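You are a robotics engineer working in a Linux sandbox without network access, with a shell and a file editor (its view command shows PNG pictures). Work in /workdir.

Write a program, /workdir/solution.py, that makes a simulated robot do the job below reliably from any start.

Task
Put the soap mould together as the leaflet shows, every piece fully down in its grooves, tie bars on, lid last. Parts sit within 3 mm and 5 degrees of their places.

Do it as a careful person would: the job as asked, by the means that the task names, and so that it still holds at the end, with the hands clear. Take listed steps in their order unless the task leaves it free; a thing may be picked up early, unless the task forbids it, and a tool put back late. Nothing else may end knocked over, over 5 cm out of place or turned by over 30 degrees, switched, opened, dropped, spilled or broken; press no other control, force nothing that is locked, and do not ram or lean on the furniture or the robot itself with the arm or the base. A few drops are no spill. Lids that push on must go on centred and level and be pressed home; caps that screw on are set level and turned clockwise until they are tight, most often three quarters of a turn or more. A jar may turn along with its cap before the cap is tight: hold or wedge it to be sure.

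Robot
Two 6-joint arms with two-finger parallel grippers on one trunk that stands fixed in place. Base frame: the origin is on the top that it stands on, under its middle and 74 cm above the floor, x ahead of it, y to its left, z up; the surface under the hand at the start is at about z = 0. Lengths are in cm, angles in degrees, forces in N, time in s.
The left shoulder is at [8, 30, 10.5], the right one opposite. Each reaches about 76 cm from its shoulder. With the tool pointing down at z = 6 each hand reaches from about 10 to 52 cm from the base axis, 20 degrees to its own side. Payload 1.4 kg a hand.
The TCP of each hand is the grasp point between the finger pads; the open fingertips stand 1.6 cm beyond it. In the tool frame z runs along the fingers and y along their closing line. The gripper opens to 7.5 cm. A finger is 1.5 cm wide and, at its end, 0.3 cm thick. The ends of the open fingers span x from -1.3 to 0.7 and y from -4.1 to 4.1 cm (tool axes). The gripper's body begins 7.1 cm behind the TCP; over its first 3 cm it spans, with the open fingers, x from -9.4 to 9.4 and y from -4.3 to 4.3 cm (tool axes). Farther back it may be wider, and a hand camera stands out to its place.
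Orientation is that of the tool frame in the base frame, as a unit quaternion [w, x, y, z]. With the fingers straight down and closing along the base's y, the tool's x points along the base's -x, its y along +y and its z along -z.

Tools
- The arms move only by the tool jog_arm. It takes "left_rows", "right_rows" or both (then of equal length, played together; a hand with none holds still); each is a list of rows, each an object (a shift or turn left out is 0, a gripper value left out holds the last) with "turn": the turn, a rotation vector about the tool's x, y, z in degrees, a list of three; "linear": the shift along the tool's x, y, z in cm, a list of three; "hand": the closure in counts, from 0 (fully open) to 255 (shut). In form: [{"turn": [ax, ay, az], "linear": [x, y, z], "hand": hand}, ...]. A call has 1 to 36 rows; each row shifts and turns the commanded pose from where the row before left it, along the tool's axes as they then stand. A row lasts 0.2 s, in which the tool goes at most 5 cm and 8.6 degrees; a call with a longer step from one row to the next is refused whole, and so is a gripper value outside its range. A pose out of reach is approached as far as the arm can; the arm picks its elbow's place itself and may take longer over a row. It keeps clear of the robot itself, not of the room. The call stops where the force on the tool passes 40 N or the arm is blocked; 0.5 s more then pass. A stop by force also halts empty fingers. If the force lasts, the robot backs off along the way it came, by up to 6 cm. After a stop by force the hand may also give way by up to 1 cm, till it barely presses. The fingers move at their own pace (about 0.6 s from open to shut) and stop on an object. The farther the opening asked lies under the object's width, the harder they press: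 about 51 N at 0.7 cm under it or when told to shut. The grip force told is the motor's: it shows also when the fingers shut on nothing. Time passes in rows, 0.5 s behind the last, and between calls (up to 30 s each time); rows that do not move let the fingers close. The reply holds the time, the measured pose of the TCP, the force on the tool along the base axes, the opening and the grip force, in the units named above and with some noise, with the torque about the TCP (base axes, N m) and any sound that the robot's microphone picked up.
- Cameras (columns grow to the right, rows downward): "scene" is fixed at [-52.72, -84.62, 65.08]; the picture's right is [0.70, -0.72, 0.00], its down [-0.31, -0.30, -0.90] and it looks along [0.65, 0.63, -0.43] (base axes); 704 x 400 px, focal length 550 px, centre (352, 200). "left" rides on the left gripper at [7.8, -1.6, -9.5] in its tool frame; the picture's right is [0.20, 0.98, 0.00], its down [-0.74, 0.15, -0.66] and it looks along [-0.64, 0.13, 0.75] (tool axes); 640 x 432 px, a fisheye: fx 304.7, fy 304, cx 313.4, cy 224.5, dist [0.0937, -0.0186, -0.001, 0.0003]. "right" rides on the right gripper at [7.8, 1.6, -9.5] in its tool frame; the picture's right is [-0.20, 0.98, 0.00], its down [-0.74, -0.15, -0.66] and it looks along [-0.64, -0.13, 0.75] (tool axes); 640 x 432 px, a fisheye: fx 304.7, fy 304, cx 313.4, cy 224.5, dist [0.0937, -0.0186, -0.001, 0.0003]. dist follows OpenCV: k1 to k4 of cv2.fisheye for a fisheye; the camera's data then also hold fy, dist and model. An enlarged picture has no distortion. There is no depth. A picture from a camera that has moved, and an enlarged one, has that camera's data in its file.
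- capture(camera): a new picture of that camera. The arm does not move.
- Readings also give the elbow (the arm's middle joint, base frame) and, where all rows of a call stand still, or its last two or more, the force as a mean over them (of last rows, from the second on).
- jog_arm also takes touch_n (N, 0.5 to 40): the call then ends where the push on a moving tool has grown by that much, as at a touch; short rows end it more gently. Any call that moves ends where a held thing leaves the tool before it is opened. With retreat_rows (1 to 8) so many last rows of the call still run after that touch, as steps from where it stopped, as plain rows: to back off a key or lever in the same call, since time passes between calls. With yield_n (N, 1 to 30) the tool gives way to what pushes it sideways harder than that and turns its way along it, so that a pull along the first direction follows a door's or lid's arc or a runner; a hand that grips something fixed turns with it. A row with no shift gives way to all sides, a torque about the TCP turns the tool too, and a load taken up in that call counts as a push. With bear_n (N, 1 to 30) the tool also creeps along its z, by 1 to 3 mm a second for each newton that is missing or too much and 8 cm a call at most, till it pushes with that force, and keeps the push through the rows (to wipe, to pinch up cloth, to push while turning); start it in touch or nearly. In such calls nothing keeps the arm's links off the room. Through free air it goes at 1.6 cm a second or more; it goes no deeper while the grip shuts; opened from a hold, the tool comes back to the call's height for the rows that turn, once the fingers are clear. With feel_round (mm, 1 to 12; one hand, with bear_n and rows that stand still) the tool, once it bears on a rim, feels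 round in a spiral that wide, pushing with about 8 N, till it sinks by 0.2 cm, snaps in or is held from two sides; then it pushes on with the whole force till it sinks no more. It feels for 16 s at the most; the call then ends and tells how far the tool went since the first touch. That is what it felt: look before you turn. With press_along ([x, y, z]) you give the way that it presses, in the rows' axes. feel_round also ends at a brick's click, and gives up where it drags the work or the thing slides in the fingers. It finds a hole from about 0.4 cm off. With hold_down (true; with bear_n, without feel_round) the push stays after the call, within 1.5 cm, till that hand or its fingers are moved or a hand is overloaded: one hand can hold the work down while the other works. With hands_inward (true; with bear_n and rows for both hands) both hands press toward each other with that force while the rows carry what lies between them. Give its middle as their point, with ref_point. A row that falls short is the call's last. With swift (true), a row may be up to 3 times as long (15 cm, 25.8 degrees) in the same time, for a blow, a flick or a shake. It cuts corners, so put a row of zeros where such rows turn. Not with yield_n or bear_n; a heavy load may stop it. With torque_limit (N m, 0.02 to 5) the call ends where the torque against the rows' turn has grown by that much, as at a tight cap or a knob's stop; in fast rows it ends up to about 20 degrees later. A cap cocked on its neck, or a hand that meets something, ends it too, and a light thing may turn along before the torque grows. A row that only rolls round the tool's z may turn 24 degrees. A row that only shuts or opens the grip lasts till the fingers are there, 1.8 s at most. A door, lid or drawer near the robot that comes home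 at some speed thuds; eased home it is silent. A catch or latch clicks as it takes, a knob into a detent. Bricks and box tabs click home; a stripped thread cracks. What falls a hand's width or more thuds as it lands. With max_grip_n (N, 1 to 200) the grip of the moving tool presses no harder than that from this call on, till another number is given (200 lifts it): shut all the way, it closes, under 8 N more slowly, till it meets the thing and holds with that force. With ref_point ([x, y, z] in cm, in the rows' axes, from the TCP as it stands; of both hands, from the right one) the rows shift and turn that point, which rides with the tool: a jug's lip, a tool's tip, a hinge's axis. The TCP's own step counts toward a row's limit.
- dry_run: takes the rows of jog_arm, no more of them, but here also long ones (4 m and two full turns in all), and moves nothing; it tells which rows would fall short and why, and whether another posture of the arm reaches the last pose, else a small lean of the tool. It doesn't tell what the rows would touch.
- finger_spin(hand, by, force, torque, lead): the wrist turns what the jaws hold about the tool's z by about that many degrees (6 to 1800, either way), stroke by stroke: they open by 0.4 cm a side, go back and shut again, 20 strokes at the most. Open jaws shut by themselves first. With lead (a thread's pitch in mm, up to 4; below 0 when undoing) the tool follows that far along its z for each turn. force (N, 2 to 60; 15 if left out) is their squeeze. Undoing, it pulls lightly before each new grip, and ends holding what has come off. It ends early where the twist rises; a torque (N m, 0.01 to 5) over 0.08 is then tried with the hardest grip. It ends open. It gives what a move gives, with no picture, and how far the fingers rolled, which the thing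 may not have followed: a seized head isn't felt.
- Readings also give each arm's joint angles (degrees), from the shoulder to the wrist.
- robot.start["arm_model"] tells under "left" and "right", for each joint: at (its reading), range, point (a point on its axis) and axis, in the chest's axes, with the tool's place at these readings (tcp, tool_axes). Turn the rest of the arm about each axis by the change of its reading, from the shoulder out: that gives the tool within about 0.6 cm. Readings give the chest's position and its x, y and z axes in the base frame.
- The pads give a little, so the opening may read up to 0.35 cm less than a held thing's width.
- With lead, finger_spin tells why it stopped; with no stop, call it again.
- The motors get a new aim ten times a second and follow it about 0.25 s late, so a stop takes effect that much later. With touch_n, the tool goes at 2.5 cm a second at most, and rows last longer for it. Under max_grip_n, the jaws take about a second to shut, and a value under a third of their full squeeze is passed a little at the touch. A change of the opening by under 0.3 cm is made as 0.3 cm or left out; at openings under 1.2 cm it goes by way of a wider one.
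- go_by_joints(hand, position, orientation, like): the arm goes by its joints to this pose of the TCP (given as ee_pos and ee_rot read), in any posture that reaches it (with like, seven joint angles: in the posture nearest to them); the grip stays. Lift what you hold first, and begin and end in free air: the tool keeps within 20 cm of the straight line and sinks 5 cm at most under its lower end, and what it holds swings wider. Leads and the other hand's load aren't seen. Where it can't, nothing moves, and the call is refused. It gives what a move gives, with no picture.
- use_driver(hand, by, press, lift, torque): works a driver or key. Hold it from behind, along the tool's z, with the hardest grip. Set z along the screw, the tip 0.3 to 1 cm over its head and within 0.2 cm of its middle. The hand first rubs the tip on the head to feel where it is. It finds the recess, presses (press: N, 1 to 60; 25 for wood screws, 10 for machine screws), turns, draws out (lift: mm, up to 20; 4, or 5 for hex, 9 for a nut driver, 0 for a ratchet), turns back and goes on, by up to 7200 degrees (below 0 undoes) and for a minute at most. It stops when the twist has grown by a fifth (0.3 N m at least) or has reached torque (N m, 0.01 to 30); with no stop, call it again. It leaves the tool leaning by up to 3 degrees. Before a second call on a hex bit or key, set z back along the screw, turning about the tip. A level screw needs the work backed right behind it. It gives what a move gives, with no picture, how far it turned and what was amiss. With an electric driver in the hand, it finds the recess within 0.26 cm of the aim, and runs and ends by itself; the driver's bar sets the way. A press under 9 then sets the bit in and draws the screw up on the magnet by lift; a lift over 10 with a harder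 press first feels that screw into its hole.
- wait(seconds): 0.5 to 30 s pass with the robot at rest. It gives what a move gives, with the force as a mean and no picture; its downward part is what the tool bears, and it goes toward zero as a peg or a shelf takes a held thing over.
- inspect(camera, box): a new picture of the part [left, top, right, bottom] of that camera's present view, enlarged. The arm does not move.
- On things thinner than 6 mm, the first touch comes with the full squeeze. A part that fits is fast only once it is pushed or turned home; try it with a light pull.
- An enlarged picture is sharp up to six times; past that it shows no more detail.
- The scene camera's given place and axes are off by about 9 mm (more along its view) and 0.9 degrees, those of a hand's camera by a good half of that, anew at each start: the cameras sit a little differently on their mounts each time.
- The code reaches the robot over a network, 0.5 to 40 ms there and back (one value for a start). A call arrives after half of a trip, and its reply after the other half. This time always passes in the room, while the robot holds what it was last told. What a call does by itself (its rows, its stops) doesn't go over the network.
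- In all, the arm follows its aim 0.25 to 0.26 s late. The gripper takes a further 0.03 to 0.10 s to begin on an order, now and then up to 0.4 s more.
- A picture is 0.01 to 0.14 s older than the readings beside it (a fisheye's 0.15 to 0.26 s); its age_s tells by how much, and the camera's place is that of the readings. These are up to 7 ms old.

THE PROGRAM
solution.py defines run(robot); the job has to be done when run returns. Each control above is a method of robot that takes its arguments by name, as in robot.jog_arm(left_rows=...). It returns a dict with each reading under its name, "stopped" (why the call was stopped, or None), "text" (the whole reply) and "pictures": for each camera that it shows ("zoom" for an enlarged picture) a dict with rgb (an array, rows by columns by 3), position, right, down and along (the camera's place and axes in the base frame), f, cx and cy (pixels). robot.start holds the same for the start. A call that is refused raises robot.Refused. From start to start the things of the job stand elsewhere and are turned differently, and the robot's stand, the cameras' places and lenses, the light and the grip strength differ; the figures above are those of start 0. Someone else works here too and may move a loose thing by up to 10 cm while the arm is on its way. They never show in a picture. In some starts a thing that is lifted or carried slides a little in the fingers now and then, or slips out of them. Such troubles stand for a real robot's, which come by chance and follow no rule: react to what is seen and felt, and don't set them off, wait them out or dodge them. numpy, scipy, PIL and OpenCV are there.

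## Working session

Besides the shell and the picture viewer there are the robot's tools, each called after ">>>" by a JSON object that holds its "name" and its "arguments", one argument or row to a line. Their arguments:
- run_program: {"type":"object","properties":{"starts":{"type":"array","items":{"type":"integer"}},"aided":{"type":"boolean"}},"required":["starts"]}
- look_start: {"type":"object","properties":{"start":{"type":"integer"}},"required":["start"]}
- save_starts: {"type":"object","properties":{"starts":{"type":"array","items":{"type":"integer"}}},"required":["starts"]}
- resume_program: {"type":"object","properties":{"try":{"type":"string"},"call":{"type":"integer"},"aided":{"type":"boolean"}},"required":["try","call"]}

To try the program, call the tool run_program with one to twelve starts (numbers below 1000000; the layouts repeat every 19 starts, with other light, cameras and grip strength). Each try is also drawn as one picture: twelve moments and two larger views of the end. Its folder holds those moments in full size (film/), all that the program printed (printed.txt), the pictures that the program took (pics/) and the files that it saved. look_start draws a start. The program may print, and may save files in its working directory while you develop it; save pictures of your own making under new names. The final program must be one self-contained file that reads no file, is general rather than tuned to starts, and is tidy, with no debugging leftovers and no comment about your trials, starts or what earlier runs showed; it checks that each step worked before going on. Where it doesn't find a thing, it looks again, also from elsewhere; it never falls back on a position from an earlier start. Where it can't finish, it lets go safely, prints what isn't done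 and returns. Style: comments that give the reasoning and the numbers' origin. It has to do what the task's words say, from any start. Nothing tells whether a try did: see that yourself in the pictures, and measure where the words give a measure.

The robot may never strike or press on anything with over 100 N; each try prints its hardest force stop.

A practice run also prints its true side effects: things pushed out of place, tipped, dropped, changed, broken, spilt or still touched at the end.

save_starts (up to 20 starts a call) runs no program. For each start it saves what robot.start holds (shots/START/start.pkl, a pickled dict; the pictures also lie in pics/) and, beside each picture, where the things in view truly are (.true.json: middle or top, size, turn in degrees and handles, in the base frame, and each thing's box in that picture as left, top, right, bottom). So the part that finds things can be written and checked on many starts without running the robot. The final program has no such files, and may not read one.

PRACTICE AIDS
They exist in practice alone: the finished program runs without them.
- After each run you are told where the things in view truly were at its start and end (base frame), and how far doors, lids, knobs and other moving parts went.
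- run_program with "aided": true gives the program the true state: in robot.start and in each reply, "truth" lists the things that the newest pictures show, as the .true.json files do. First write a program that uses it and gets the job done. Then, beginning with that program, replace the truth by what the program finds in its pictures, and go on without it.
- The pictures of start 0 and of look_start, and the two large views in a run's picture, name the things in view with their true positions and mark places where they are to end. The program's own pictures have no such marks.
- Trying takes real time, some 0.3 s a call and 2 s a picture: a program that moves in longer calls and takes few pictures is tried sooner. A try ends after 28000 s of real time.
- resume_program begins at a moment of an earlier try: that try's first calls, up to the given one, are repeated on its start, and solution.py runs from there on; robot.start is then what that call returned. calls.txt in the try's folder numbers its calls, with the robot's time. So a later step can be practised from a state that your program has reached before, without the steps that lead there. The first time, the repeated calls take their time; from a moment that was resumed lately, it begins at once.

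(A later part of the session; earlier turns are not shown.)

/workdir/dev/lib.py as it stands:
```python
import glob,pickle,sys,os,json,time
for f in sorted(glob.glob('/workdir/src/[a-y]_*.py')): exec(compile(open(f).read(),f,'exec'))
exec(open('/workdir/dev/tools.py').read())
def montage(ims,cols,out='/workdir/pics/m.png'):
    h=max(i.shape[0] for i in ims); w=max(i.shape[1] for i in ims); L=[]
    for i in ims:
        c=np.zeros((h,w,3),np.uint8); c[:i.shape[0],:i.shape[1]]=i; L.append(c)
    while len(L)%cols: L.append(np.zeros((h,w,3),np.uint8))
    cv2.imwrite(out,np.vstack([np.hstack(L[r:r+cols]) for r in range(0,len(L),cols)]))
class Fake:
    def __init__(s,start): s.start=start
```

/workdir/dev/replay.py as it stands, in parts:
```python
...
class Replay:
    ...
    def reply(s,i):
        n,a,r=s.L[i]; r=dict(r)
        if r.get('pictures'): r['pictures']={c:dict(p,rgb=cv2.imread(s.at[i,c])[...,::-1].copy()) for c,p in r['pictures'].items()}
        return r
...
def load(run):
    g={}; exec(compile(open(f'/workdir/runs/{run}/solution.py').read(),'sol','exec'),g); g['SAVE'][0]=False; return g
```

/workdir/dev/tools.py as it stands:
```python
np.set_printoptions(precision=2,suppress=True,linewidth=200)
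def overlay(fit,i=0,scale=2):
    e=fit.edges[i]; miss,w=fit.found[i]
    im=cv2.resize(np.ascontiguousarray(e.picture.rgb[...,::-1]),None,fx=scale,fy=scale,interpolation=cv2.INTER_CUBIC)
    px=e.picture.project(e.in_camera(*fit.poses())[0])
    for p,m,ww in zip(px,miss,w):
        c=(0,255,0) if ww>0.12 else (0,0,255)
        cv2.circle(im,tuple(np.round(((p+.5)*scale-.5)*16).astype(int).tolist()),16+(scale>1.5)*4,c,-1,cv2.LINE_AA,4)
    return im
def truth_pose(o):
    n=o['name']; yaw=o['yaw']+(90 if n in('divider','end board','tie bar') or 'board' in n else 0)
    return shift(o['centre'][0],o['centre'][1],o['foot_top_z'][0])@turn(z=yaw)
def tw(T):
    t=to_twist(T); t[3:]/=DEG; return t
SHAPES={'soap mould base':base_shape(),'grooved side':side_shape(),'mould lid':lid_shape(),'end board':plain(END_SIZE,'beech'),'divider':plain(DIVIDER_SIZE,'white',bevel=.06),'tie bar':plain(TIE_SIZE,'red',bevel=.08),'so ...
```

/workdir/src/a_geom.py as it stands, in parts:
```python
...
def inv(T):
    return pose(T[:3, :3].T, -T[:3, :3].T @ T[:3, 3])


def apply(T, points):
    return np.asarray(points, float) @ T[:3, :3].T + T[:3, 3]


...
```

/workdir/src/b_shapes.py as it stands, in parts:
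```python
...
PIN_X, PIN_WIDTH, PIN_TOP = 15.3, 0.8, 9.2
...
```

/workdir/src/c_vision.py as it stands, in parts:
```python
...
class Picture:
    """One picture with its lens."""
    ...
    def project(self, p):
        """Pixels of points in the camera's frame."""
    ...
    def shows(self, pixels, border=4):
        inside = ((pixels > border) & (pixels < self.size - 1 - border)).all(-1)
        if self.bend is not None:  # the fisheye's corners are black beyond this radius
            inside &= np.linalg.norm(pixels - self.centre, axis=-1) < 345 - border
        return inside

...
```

View /workdir/start0/pics/000_scene.png

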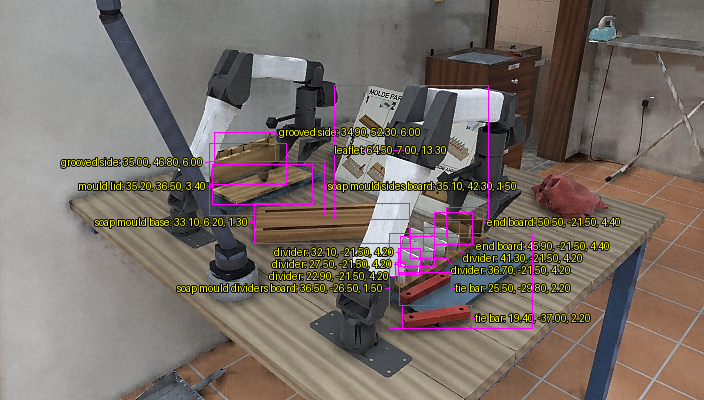

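```bash
cd /workdir; ls runs/010_start3 | head -20; ls runs/010_start3 | wc -l; ls runs/010_start3/film; ls shots; cat dev/held.py dev/gather.py; df -h . | tail -1; cat shots/3/pics/*left*.true.json 2>/dev/null | head -c 1500; ls shots/3 shots/3/pics
```

```text
calls.txt
film
film.png
log.pkl
looks.pkl
o002.jpg
o004.jpg
o006.jpg
o008.jpg
o010.jpg
o012.jpg
o015.jpg
o017.jpg
o020.jpg
o024.jpg
o028.jpg
o034.jpg
o038.jpg
o040.jpg
o045.jpg
135
00_0s.png
01_27s.png
02_50s.png
03_77s.png
04_102s.png
05_130s.png
06_168s.png
07_215s.png
08_273s.png
09_358s.png
10_451s.png
11_528s.png
0
1
10
11
12
13
14
15
16
17
18
2
3
4
5
6
7
8
9
from lib import *
from replay import Replay
run=sys.argv[1]; D=pickle.load(open(f'../runs/{run}/looks.pkl','rb')); R=Replay(run)
if len(sys.argv)>4: SHAPES['divider']=plain((9.6,.4,float(sys.argv[4])),'white',bevel=float(sys.argv[5]))
ims=[]
for d in D:
    if not int(sys.argv[2])<=d['n']<=int(sys.argv[3]): continue
    if not any(p=='hand' and n in SHAPES for n,_,_,p,_ in d['things']): continue
    pics=[Picture(list(R.reply(i)['pictures'].values())[0]) for i in range(d['n'],d['n1']+1)]
    w=World(); cam=Thing(w,'cam'); cam.put(None,d['cam'],spread(.1,.1,.1,.3,.3,.3)); traced=[]; fi=0
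    for name,_,P,par,tr in d['things']:
        sh=SHAPES.get(name) or (PALM if 'palm' in name else FINGERS[fi%2]); fi+='finger' in name
        t=Thing(w,name,sh)
        if par=='hand': t.put(cam,inv(d['cam'])@P,spread(.4,.05,.4,.3,3,.3) if name in SHAPES else np.zeros(6))
        else: t.put(None,P,spread(.03,.03,.03,.1,.1,.1))
        if tr and name in SHAPES: traced.append(t)
        if par=='hand' and name in SHAPES: held=t
        if name=='soap mould base': base=t
    f=Fit(w,cam,pics,traced).search().refine(); f.accept(); T=inv(base.pose)@held.pose; L=held.shape.bounds[1,0]
    hand=cam.pose@inv(d['cam'])@d['hand']; sd=np.sqrt(np.diag(w.cover)[held.at]); sd[3:]/=DEG
    tb=[o for o in d['truth'] if o['name']==held.name]; c=apply(held.pose,(0,0,held.shape.bounds[1,2]/2)); o=min(tb,key=lambda o:np.linalg.norm(c-o['centre']))
    print(d['n'],held.name,len(pics),'%.2f %d'%f.support(held),'grasp',(inv(held.pose)@hand)[:3,3],'%.1f'%np.degrees(np.arcsin((inv(held.pose)@hand)[0,2])),'sd',sd[[0,2,4]],'corners z',apply(T,[(L,0,0),(-L,0,0)])[:,2],'y %.2f'%T[1,3],'true',o['foot_top_z'][0],'dz %.2f'%(c[2]-o['centre'][2]))
    ims.append(overlay(f,0,3)[:800,500:1300])
montage(ims[:1]+ims[3:4],2)
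from replay import *
import sys,io,contextlib
run=sys.argv[1]; g=load(run); R=Replay(run); D=[]
H=g['Hand']; look=H.look; read=H.read
def rd(self,reply):
    read(self,reply); self.__dict__.setdefault('hist',[]).append(self.joints.copy())
H.read=rd
def lk(self,*a,**k):
    n0=R.n+1; f=look(self,*a,**k); w=self.world
    D.append(dict(n=n0,n1=R.n,side=self.side,q=self.joints.copy(),lead=self.lead()+self.bias,hist=np.array(self.hist),load=self.load,cam=self.camera.pose,hand=self.pose,force=self.force,slack=w.state[self.slack].copy(),
       things=[(t.name,id(t),t.pose,getattr(t.parent,'name','hand' if t.parent else None),t in f.traced) for t in w.known()],truth=R.truth,opening=self.opening))
    return f
H.look=lk
out=io.StringIO()
try:
    with contextlib.redirect_stdout(out): g['main'](R)
except Done: pass
except Exception as e: print('ERR',repr(e))
print(len(D),R.n); pickle.dump(D,open(f'/workdir/runs/{run}/looks.pkl','wb'))
/dev/vda        252G  2.1G   80G   3% /
{"time_s": 0.0, "things": [{"name": "soap mould base", "centre": [25.8, 6.7, 1.3], "size": [37.0, 15.0, 2.6], "yaw": -31.0, "tilt": 0, "foot_top_z": [0.0, 2.6], "box": [-60, -124, 136, 162]}, {"name": "grooved side", "centre": [39.3, 54.1, 6.0], "size": [33.0, 1.4, 9.2], "yaw": 8.0, "tilt": 0, "foot_top_z": [1.4, 10.6], "box": [497, 51, 682, 370]}, {"name": "grooved side", "centre": [40.1, 48.6, 6.0], "size": [33.0, 1.4, 9.2], "yaw": -172.0, "tilt": 0, "foot_top_z": [1.4, 10.6], "box": [436, -64, 685, 337]}, {"name": "mould lid", "centre": [40.3, 37.6, 3.4], "size": [27.8, 11.3, 4.0], "yaw": -1.0, "tilt": 0, "foot_top_z": [1.4, 5.4], "box": [300, -83, 614, 296]}, {"name": "end board", "centre": [50.0, -20.7, 4.4], "size": [1.0, 9.6, 6.0], "yaw": 1.0, "tilt": 0, "foot_top_z": [1.4, 7.4]}, {"name": "end board",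 "centre": [45.4, -20.8, 4.4], "size": [1.0, 9.6, 6.0], "yaw": 1.0, "tilt": 0, "foot_top_z": [1.4, 7.4]}, {"name": "divider", "centre": [40.8, -20.9, 4.2], "size": [0.4, 9.6, 5.5], "yaw": 1.0, "tilt": 0, "foot_top_z": [1.4, 6.9]}, {"name": "divider", "centre": [36.2, -21.0, 4.2], "size": [0.4, 9.6, 5.5], "yaw": 1.0, "tilt": 0, "foot_top_z": [1.4, 6.9]}, {"name": "divider", "centre": [31.6, -21.1, 4.2], "size": [0.4, 9.6, 5.5], "yaw": 1.0, "tilt": 0, "foot_top_z": [1.4, 6.9]}, {"name": "divider", "centre": [27.0, -21.2, 4.2], "size": [0.4, 9.6, 5.5], "yaw": 1.0, "tilt": 0, "foot_top_z": [1.4, 6.9]}, {"name": "divider", "centre": [22.4, -21.3, 4.2], "size": [0.4, 9.6, 5.5],shots/3:
pics
start.pkl

shots/3/pics:
000_left.json
000_left.png
000_left.true.json
000_right.json
000_right.png
000_right.true.json
000_scene.json
000_scene.png
000_scene.true.json
```

View /workdir/runs/010_start3/film.png

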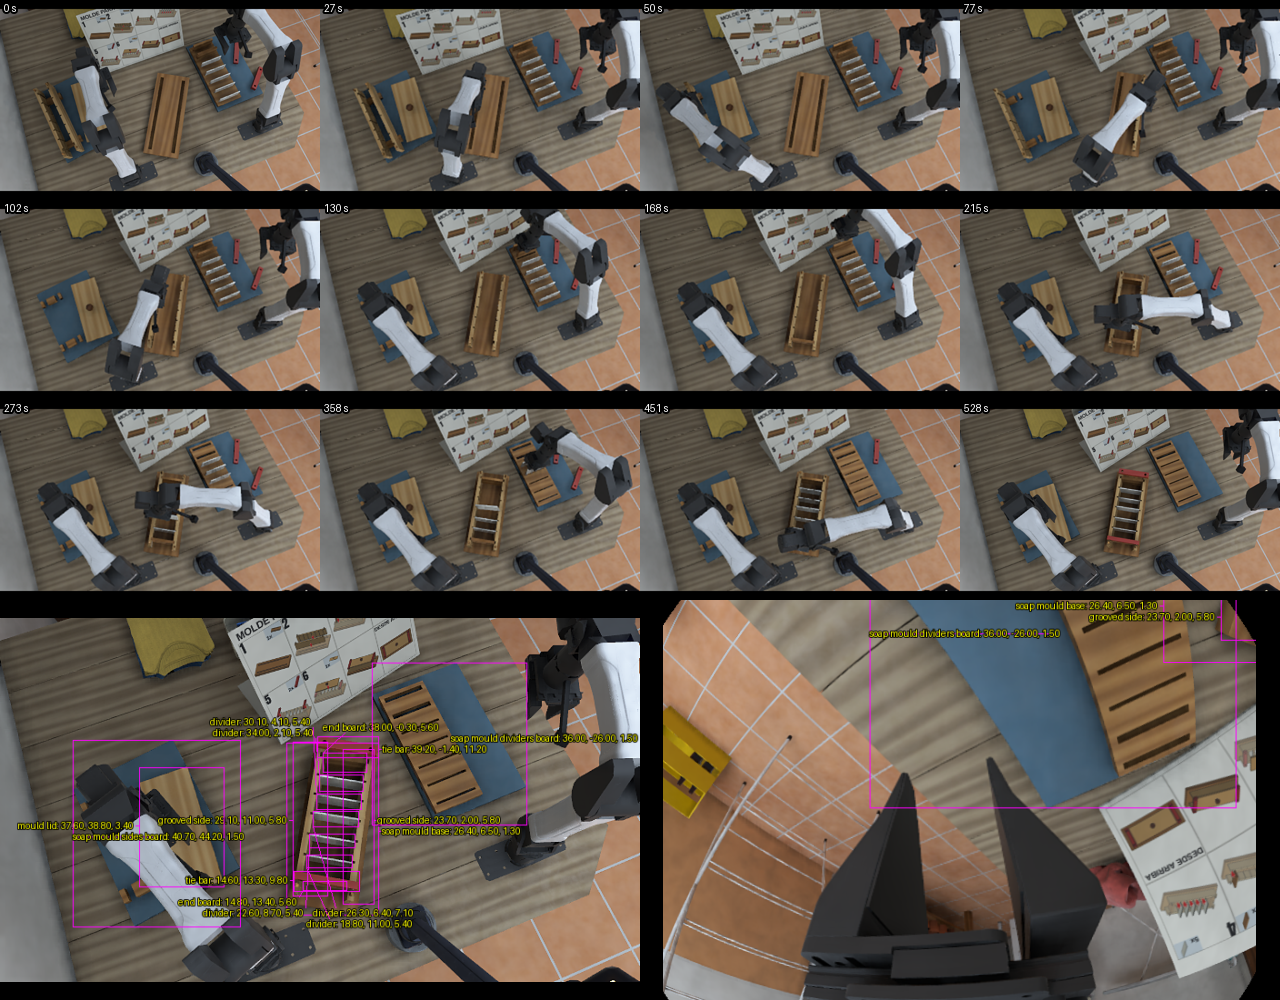

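```bash
cd /workdir; python3 - <<'E'
import cv2,numpy as np
ims=[cv2.resize(cv2.imread(f'runs/010_start3/o{n:03d}.jpg'),None,fx=.6,fy=.6,interpolation=cv2.INTER_AREA) for n in (2,4,6,8,10,12)]
cv2.imwrite('pics/m.png',np.vstack([np.hstack(ims[:3]),np.hstack(ims[3:])]))
E
```

```text
(no output)
```

View /workdir/pics/m.png

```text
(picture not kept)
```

```bash
cd /workdir; grep -n "=====" runs/010_start3/printed.txt; awk '/===== tie bar -15/,/===== lid/' runs/010_start3/printed.txt | cut -c1-210 | head -70; ls runs/010_start3/pics | tail -45 | grep png | tr '\n' ' '
```

```text
77:===== end board -13.535 106
111:===== end board 13.535 144
138:===== divider -8.828 177
172:===== divider -4.414 216
207:===== divider 0.0 259
240:===== divider 4.414 298
274:===== divider 8.828 336
305:===== tie bar -15.3 372
332:===== tie bar 15.3 406
357:===== lid 440
===== tie bar -15.3 372
   look 375 right 0.89 234 inn [-0.09  0.15  0.08  0.22  0.14  0.22] chi 3.5 
   look 377 right 0.84 274 inn [-0.04  0.13  0.02 -0.14  0.01  0.02] chi 4.6 
at [-0.12 -0.01 -0.75  0.18 -0.16  0.38]
at [-0.12 -0.01 -0.75  0.18 -0.16  0.38]
grip 2.11 58.2 [-0.25  0.65 -0.7  -1.6  -0.29  0.57]
lifted [-0.8 -0.1 -1.6]
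   look 382 right 0.82 286 inn [ 0.02  0.06  0.07  0.27 -0.02  0.24] chi 5.9 
held (np.float64(0.8050847457627118), 118) [-0.17  0.01  0.18  1.09  5.79 -0.57]
   look 384 right 0.91 682 inn [ 0.03 -0.13 -0.18  0.04  0.19  0.02] chi 4.8 
above far [-0.42  0.95  5.52] near [-0.42  0.77  5.51] roll 0.63 F [ 0.  -2.3 -1.9] lead [-0.35 -0.04  0.62 -0.62  0.57 -0.47] tilt [-5.05 -3.41]
   look 388 right 0.90 985 inn [ 0.02 -0.12 -0.09  0.05  0.14 -0.18] chi 5.5 
hover far [-0.24 -0.17  1.93] near [-0.24 -0.19  2.1 ] roll 0.11 F [1.  2.9 0.1] lead [ 0.14 -0.66 -0.2  -0.37  0.83 -0.23] tilt [-5.   -3.65]
settle far [-0.17 -0.34  2.3 ] near [-0.17 -0.3   2.41] roll -0.41 F [ 0.3  0.5 -1.2] lead [ 0.43 -0.75 -0.54 -0.26  0.7   0.41] tilt [-5.   -3.65]
settle far [0.04 0.1  2.47] near [0.04 0.12 2.48] roll 0.56 F [0.4 1.1 0.8] lead [ 0.53 -0.73 -0.65 -0.03  0.18  0.21] tilt [-5.   -3.65]
settle far [-0.    0.07  2.56] near [-0.    0.03  2.54] roll 0.28 F [0.4 3.3 1.2] lead [ 0.57 -0.52 -0.83  0.53  0.62 -0.13] tilt [-5.   -3.65]
settle far [-0.07 -0.04  2.64] near [-0.07 -0.01  2.67] roll -0.05 F [-0.2 -1.1 -1.3] lead [ 0.52  0.42 -0.33 -0.08  0.57  0.17] tilt [-5.   -3.65]
   look 395 right 0.90 963 inn [-0.14  0.05  0.01 -0.   -0.22  0.22] chi 7.2 
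hover far [-0.08 -0.25  2.67] near [-0.08 -0.17  2.7 ] roll -0.06 F [-0.2 -1.1 -1.3] lead [ 0.5   0.6  -0.59 -0.01  0.64  0.13] tilt [-4.95 -3.7 ]
in far [-0.02 -0.24  1.93] near [-0.02 -0.22  1.88] roll 0.10 F [0.5 2.6 4.9] lead [ 0.5  -0.05  1.48 -1.44  0.2  -0.13] tilt [-4.95 -3.7 ]
   look 398 right 0.91 966 inn [ 0.02 -0.03 -0.05  0.02  0.04 -0.01] chi 3.2 
in far [-0.06 -0.24  1.93] near [-0.06 -0.22  1.87] roll 0.09 F [0.5 2.6 4.9] lead [ 0.42  0.03  1.33 -1.39  0.21 -0.17] tilt [-4.72 -3.86]
down far [ 0.05 -0.24  1.94] near [ 0.05 -0.22  1.61] roll 0.61 F [ 0.  -0.2  9.4] lead [ 0.51  2.65  1.48 -1.43  0.16  0.54] tilt [-4.72 -3.86]
   look 401 right 0.91 971 inn [ 0.03  0.03 -0.09 -0.07  0.03  0.14] chi 5.4 
down far [-0.04 -0.24  1.89] near [-0.04 -0.21  1.85] roll 0.57 F [ 0.  -0.2  9.4] lead [ 0.45  2.78  1.25 -1.32  0.21  0.44] tilt [-4.38 -3.97]
   look 406 right 0.83 804 inn [ 0.25 -0.21  0.03  0.1   0.21 -0.19] chi 7.9 ['end board', 'divider', 'tie bar']
placed (0.0, 0) [0. 0. 0. 0. 0. 0.]
===== tie bar 15.3 406
   look 409 right 0.79 153 inn [-0.1  -0.01  0.03 -0.13 -0.09  0.07] chi 1.9 
   look 411 right 0.87 200 inn [ 0.02  0.04  0.06 -0.07  0.12  0.11] chi 1.9 
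at [ 0.25 -0.01 -0.22 -0.01  0.04 -0.2 ]
at [ 0.25 -0.01 -0.22 -0.01  0.04 -0.2 ]
grip 2.11 58.0 [ 0.27 -0.03 -0.15  0.03  0.15 -0.09]
lifted [-0.5 -0.2 -1.5]
   look 416 right 0.76 207 inn [ 0.13  0.13 -0.06 -0.07  0.39  0.22] chi 4.4 
held (np.float64(0.7586206896551724), 116) [ 0.31 -0.01 -0.12  0.19 -0.43 -0.14]
   look 418 right 0.86 832 inn [ 0.02 -0.09 -0.08 -0.11 -0.28 -0.05] chi 7.6 
above far [ 0.24 -0.23  5.35] near [ 0.24 -0.14  5.34] roll -0.15 F [-3.5 -2.5 -1.6] lead [ 0.23 -0.25  0.87 -0.41 -0.15 -0.55] tilt [-4.57 -3.27]
   look 422 right 0.76 1144 inn [-0.04 -0.04 -0.06  0.07 -0.18 -0.01] chi 5.6 
hover far [-0.09 -0.08  2.12] near [-0.09 -0.06  2.21] roll 0.31 F [4.1 2.7 2.2] lead [ 0.18 -0.8   0.14 -0.22 -0.45 -0.37] tilt [-4.95 -3.14]
settle far [-0.08 -0.14  2.23] near [-0.08 -0.13  2.3 ] roll 0.06 F [1.8 0.6 0.8] lead [ 0.36 -1.14  0.2  -0.39  0.26 -0.29] tilt [-4.95 -3.14]
settle far [0.05 0.04 2.71] near [0.05 0.04 2.65] roll -0.15 F [2.  0.9 2. ] lead [ 0.28 -0.75 -0.12 -0.1   0.26  0.23] tilt [-4.95 -3.14]
   look 427 right 0.88 1131 inn [ 0.02 -0.11 -0.    0.14  0.08  0.07] chi 6.6 
hover far [-0.02  0.13  2.59] near [-0.02  0.13  2.55] roll -0.02 F [2.  0.9 2. ] lead [ 0.28 -0.62 -0.37 -0.07  0.23  0.2 ] tilt [-4.94 -3.1 ]
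in far [-0.24 -0.07  1.87] near [-0.24 -0.03  1.8 ] roll -0.30 F [-0.1  0.2  4.3] lead [ 0.04  0.49  0.45 -0.77  0.14 -0.24] tilt [-4.94 -3.1 ]
   look 430 right 0.86 1132 inn [ 0.06 -0.02 -0.08 -0.07  0.31 -0.02] chi 7.4 
in far [-0.26  0.17  1.94] near [-0.26  0.17  1.84] roll -0.08 F [-0.1  0.2  4.3] lead [ 0.07  0.82 -0.1  -0.5   0.23 -0.23] tilt [-4.89 -2.87]
down far [-0.17  0.16  1.93] near [-0.16  0.16  1.61] roll -0.56 F [ 0.4  0.2 11.5] lead [ 0.06  2.93  1.1  -1.42  0.38 -0.39] tilt [-4.89 -2.87]
   look 433 right 0.87 1067 inn [-0.03  0.02 -0.09 -0.08  0.02 -0.  ] chi 4.7 ['divider']
down far [-0.25  0.13  1.89] near [-0.25  0.16  1.83] roll -0.65 F [ 0.4  0.2 11.5] lead [ 0.05  3.07  0.89 -1.35  0.33 -0.39] tilt [-4.9  -2.83]
   look 439 right 0.74 957 inn [-0.07 -0.06 -0.04 -0.02  0.02  0.08] chi 3.3 ['soap mould base', 'soap mould dividers board']
placed (np.float64(0.3840304182509506), 263) [-0.   -0.03  0.75  0.23 -0.43 -0.18]
===== lid 440
451_right.png 453_right.png 459_right.png 461_right.png 463_right.png 464_zoom.png 465_zoom.png 468_right.png 469_zoom.png 470_zoom.png 472_right.png 473_zoom.png 475_right.png 476_zoom.png 480_right.png 481_zoom.png 482_zoom.png 486_left.png 488_left.png 494_left.png 496_left.png 498_left.png 503_left.png 
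```

```bash
cd /workdir; python3 - <<'E'
import cv2,numpy as np
P='runs/010_start3/pics/'
ims=[cv2.imread(P+f) for f in ('468_right.png','469_zoom.png','470_zoom.png','482_zoom.png')]
print([i.shape for i in ims])
ims=[cv2.resize(i,(int(i.shape[1]*520/i.shape[0]),520),interpolation=cv2.INTER_AREA) for i in ims]
a=np.hstack(ims[:2]); b=np.hstack(ims[2:]); b=np.pad(b,((0,0),(0,a.shape[1]-b.shape[1]),(0,0)))
cv2.imwrite('pics/m.png',np.vstack([a,b]))
E
```

```text
[(432, 640, 3), (640, 640, 3), (640, 640, 3), (640, 640, 3)]
```

View /workdir/pics/m.png

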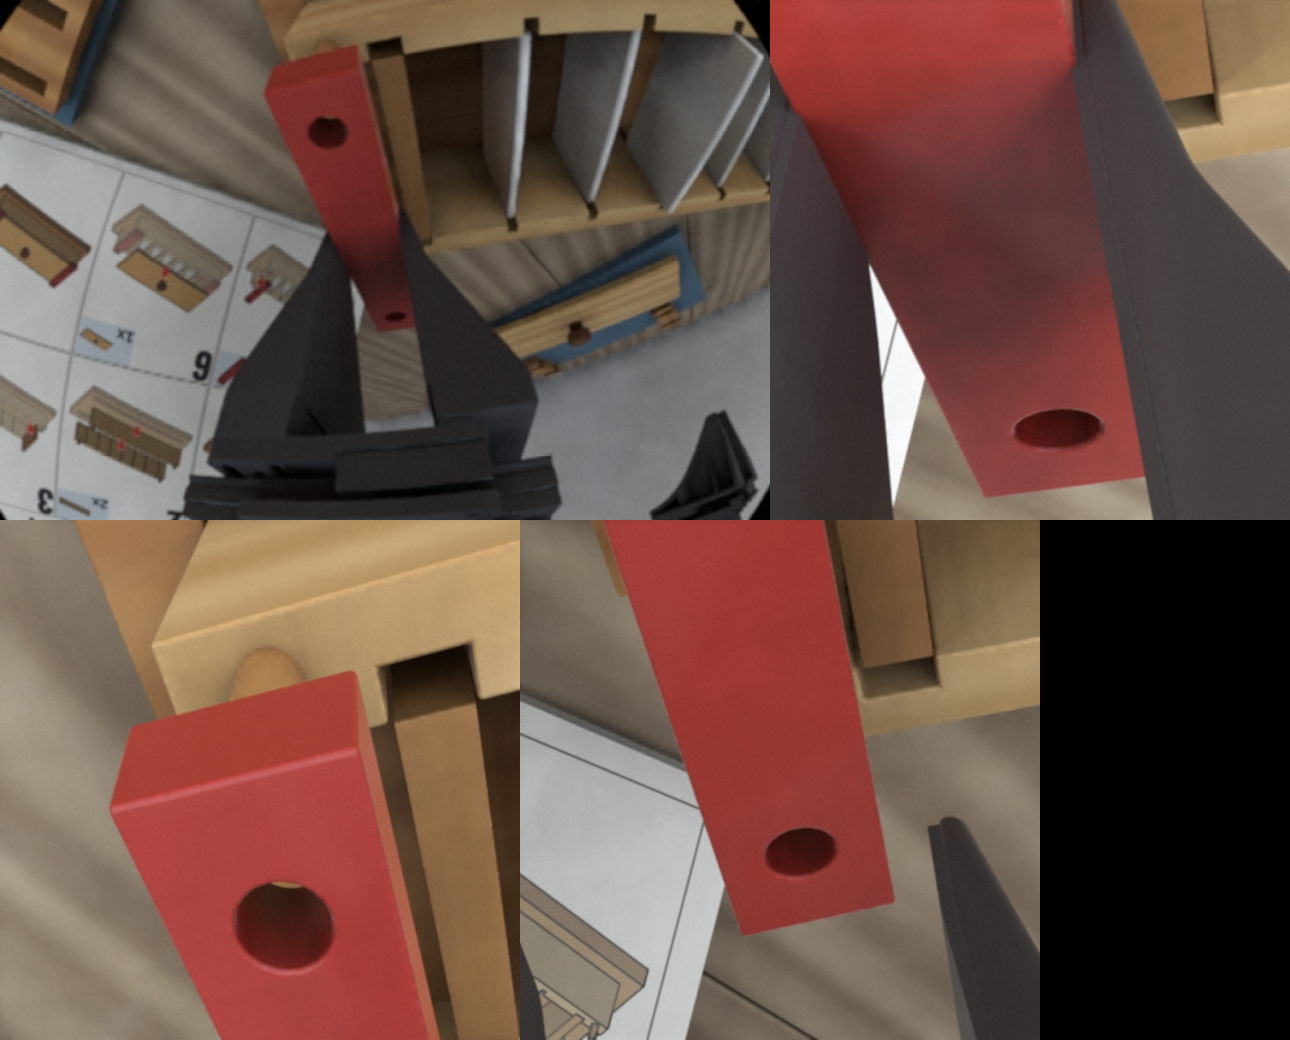

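```bash
cd /workdir/dev; cat > pins.py <<'E'
from lib import *
from replay import Replay
run='010_start3'; D=pickle.load(open(f'../runs/{run}/looks.pkl','rb')); R=Replay(run)
ims=[]; a=np.linspace(0,2*np.pi,25)
def circ(x,r,z): return np.c_[x+r*np.cos(a),r*np.sin(a),0*a+z]
for d in D:
    if d['n1']==d['n'] or not (d['n']<175 or d['n']>385): continue
    for i in range(d['n']+1,d['n1']+1):
        pic=Picture(list(R.reply(i)['pictures'].values())[0])
        for name,_,P,par,tr in d['things']:
            if name not in('grooved side','tie bar') or not tr: continue
            for sg in(-1,1):
                C=[circ(sg*PIN_X,.4,7.3),circ(sg*PIN_X,.4,9.2)] if name!='tie bar' else [circ(sg*4.95,.45,1.5)]
                px=[pic.project(apply(inv(d['cam'])@P,c)) for c in C]
                if not all(pic.shows(p).all() for p in px): continue
                im=pic.rgb[...,::-1].copy()
                for p in px:
                    for q in p: cv2.circle(im,tuple(np.round(q).astype(int).tolist()),1,(0,255,0),-1)
                m=np.vstack(px).mean(0).astype(int); im=np.pad(im,((110,110),(110,110),(0,0)))[m[1]:m[1]+220,m[0]:m[0]+220].copy()
                cv2.putText(im,'%d'%i,(3,14),0,.5,(255,255,255)); ims.append(im)
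print(len(ims)); montage(ims[:30],6)
E
python3 pins.py
```

```text
40
```

View /workdir/pics/m.png

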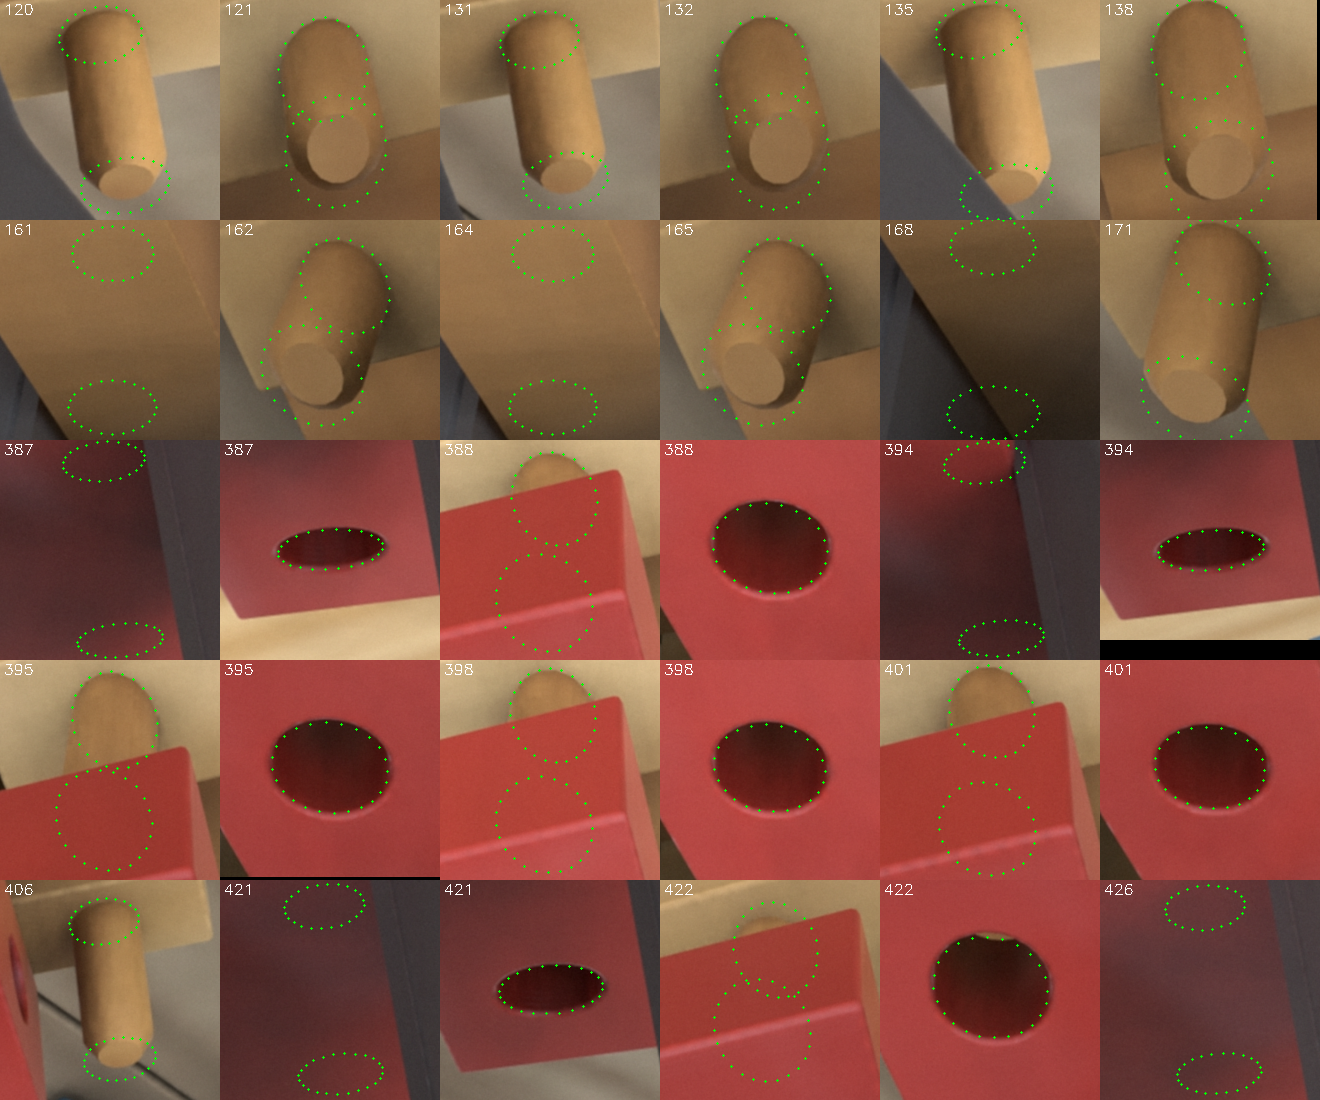

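```bash
cd /workdir/dev; awk '/===== divider -8/,/===== divider 4/' ../runs/010_start3/printed.txt | grep -v "^settle" | cut -c1-150 | grep -v "   look" | head -48; cat > held2.py <<'E'
from lib import *
from replay import Replay
run='010_start3'; D=pickle.load(open(f'../runs/{run}/looks.pkl','rb')); R=Replay(run)
d=[d for d in D if d['n']>int(sys.argv[1]) and d['n1']==d['n']+2][0]
ims=[R.reply(i)['pictures'] for i in range(d['n'],d['n1']+1)]
ims=[np.ascontiguousarray(list(p.values())[0]['rgb'][...,::-1]) for p in ims]
ims[0]=cv2.resize(ims[0][:320,160:480],(640,640),interpolation=cv2.INTER_CUBIC)
montage([ims[0],ims[2]],2)
E
python3 held2.py 180
```

```text
===== divider -8.828 177
at [ 0.18  0.1   0.14 -0.6   0.39  0.37]
at [ 0.05  0.1   0.05 -0.22  0.11 -0.28]
grip 0.29 57.9 [-0.01 -0.19  0.05  0.45  0.05 -0.65]
lifted [ 0.3  0.4 -1.6]
held (np.float64(1.0), 73) [ 0.32  0.05  0.2  -0.14 -1.66 -0.17]
above far [-0.79 -0.03  3.11] near [-0.71 -0.13  4.34] roll 0.53 F [1.5 3.7 1.3] lead [ 0.22  0.38 -0.97  0.25  0.46  0.48] tilt [-0.57  0.67]
hover far [-0.45 -0.17  0.24] near [-0.33 -0.08  1.75] roll -0.67 F [-0.6  0.7  0.5] lead [ 0.32  0.21  0.3  -0.5   0.32  0.4 ] tilt [-0.37  0.41]
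hover far [-0.28  0.11  0.22] near [-0.16  0.09  1.75] roll -0.04 F [-0.5 -0.7 -1.6] lead [ 0.19 -0.92 -1.01  0.23  0.46  0.4 ] tilt [-0.22  0.4 ]
in far [-0.34 -0.1  -1.39] near [-0.21 -0.06  0.2 ] roll -0.12 F [0.9 3.2 2.1] lead [-0.07 -0.95  0.1  -0.09  0.28  0.2 ] tilt [-0.22  0.4 ]
in far [-0.4   0.05 -1.31] near [-0.28  0.05  0.23] roll -0.22 F [0.9 3.2 2.1] lead [-0.11 -0.82 -0.17  0.04  0.32  0.18] tilt [-0.11  0.37]
level far [-0.    0.14 -1.93] near [-0.    0.11 -1.74] roll 0.34 F [1.3 2.7 0.7] lead [ 0.21 -1.57  0.9  -0.75  0.88  0.4 ] tilt [-0.11  0.37]
level far [-0.06  0.07 -1.96] near [-0.05  0.03 -1.73] roll 0.57 F [1.3 2.7 0.7] lead [ 0.13 -1.4   0.71 -0.7   0.88  0.39] tilt [-0.21  0.15]
down far [ 0.17  0.08 -5.51] near [ 0.17  0.06 -5.58] roll 0.25 F [0.4 1.4 3.6] lead [ 0.25 -0.27  1.25 -0.88  0.52  0.45] tilt [-0.21  0.15]
down far [-0.    0.09 -5.54] near [-0.    0.04 -5.55] roll 0.14 F [0.4 1.4 3.6] lead [ 0.2  -0.09  0.98 -0.77  0.58  0.5 ] tilt [-0.24 -1.45]
placed (np.float64(1.0), 54) [-0.02 -0.   -0.15  0.07 -0.06 -0.03]
===== divider -4.414 216
at [ 0.07  0.27  0.17 -0.39  0.16  0.05]
at [-0.13 -0.07 -0.07  0.18 -0.07  0.02]
grip 0.29 57.8 [-0.11 -0.12 -0.11  0.34 -0.22 -0.01]
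lifted [ 0.  -0.5 -0.9]
held (np.float64(1.0), 75) [ 0.15  0.05  0.01 -0.08 -1.05 -0.18]
above far [-0.45  0.15  3.03] near [-0.36  0.05  4.33] roll 0.33 F [-1.1 -2.8 -1.6] lead [ 0.19  0.21 -0.39  0.18  0.55  0.58] tilt [-0.53  0.43]
hover far [-0.58  0.    0.29] near [-0.44  0.01  1.89] roll -0.25 F [0.5 2.4 1.7] lead [ 0.21 -0.23 -0.27 -0.3   0.36  0.39] tilt [-0.38  0.38]
hover far [-0.3  -0.13  0.57] near [-0.18 -0.1   2.06] roll -0.19 F [1.6 1.7 0.8] lead [ 0.34 -0.41  0.24 -0.46  0.36  0.58] tilt [-0.28  0.37]
in far [-0.27 -0.08  0.36] near [-0.18 -0.07  1.69] roll 0.04 F [1.2 1.2 5.3] lead [ 0.31  0.24  1.96 -1.52 -0.4   0.31] tilt [-0.28  0.37]
in far [-0.34 -0.13  0.44] near [-0.25 -0.1   1.71] roll -0.19 F [1.2 1.2 5.3] lead [ 0.28  0.34  1.79 -1.5  -0.4   0.3 ] tilt [-0.15  0.28]
wiggle far [-0.2  -0.12  0.42] near [-0.12 -0.12  1.69] roll -0.04 F [ 0.9 -0.7  3.1] lead [ 0.31  1.25 -0.01 -0.14 -0.27  0.41] tilt [-0.15  0.28]
wiggle far [-0.27 -0.13  0.4 ] near [-0.19 -0.11  1.68] roll 0.13 F [ 0.9 -0.7  3.1] lead [ 0.33  1.6  -0.59  0.13 -0.15  0.37] tilt [-0.19 -0.01]
level far [ 0.23 -0.14  0.44] near [ 0.23 -0.14  0.19] roll -0.06 F [0.8 0.4 7.7] lead [ 0.36  0.77  2.04 -1.65  0.08  0.47] tilt [-0.19 -0.01]
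level far [-0.09 -0.09  0.5 ] near [-0.08 -0.1   0.24] roll 0.07 F [0.8 0.4 7.7] lead [ 0.3   1.    1.74 -1.48  0.12  0.5 ] tilt [ 0.11 -3.58]
wiggle2 far [-0.23 -0.07 -1.48] near [-0.23 -0.1  -1.35] roll 0.14 F [-0.5 -2.1 -1. ] lead [ 0.39  0.13 -0.8  -0.13  0.5   0.6 ] tilt [ 0.11 -3.58]
wiggle2 far [-0.05  0.06 -1.5 ] near [-0.05  0.01 -1.38] roll 0.26 F [-0.5 -2.1 -1. ] lead [ 0.38  0.2  -0.97 -0.07  0.62  0.56] tilt [0.07 0.39]
down far [ 0.15  0.05 -5.56] near [ 0.15  0.   -5.65] roll 0.25 F [2.  0.7 4.8] lead [ 0.31  0.8   0.9  -0.6   0.61  0.65] tilt [0.07 0.39]
down far [ 0.01  0.11 -5.62] near [ 0.01  0.06 -5.55] roll 0.20 F [2.  0.7 4.8] lead [ 0.25  0.92  0.8  -0.6   0.56  0.56] tilt [-0.62 -0.92]
placed (np.float64(0.9807692307692307), 52) [-0.02  0.   -0.09  0.01  0.28  0.03]
===== divider 0.0 259
at [ 0.08  0.14  0.   -0.35  0.36  0.09]
at [ 0.07  0.01 -0.01 -0.05 -0.05  0.28]
grip 0.29 58.5 [ 0.06 -0.11 -0.05  0.56 -0.18 -0.  ]
lifted [ 0.5  0.9 -1.6]
held (np.float64(0.9864864864864865), 74) [ 0.22  0.06  0.15 -0.3  -1.38 -0.01]
above far [-0.59  0.23  2.95] near [-0.49  0.13  4.28] roll 0.24 F [-1.2 -3.  -2.2] lead [ 0.11  1.11 -1.89  0.96  0.57  0.54] tilt [-0.41  0.63]
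hover far [-0.46  0.05  0.47] near [-0.33  0.11  2.04] roll -0.09 F [0.7 2.9 2.6] lead [-0.22  0.61 -0.35 -0.04  0.24  0.18] tilt [-0.34  0.64]
hover far [-0.58 -0.04  0.47] near [-0.45 -0.04  2.05] roll 0.03 F [0.7 1.1 0.8] lead [ 0.19 -0.84  0.48 -0.88  0.39  0.3 ] tilt [-0.26  0.57]
in far [-0.55 -0.06 -1.19] near [-0.4  -0.04  0.48] roll -0.14 F [1.2 1.5 0. ] lead [ 0.19 -1.15  0.96 -1.15  0.18  0.31] tilt [-0.26  0.57]
in far [-0.71 -0.09 -1.17] near [-0.56 -0.07  0.49] roll -0.19 F [1.2 1.5 0. ] lead [ 0.15 -0.9   0.55 -0.95  0.21  0.28] tilt [-0.08 -0.81]
level far [-0.17  0.01  0.24] near [-0.17  0.    0.09] roll 0.14 F [0.4 1.  7.5] lead [ 0.31  0.94  1.55 -1.99  0.42  0.44] tilt [-0.08 -0.81]
```

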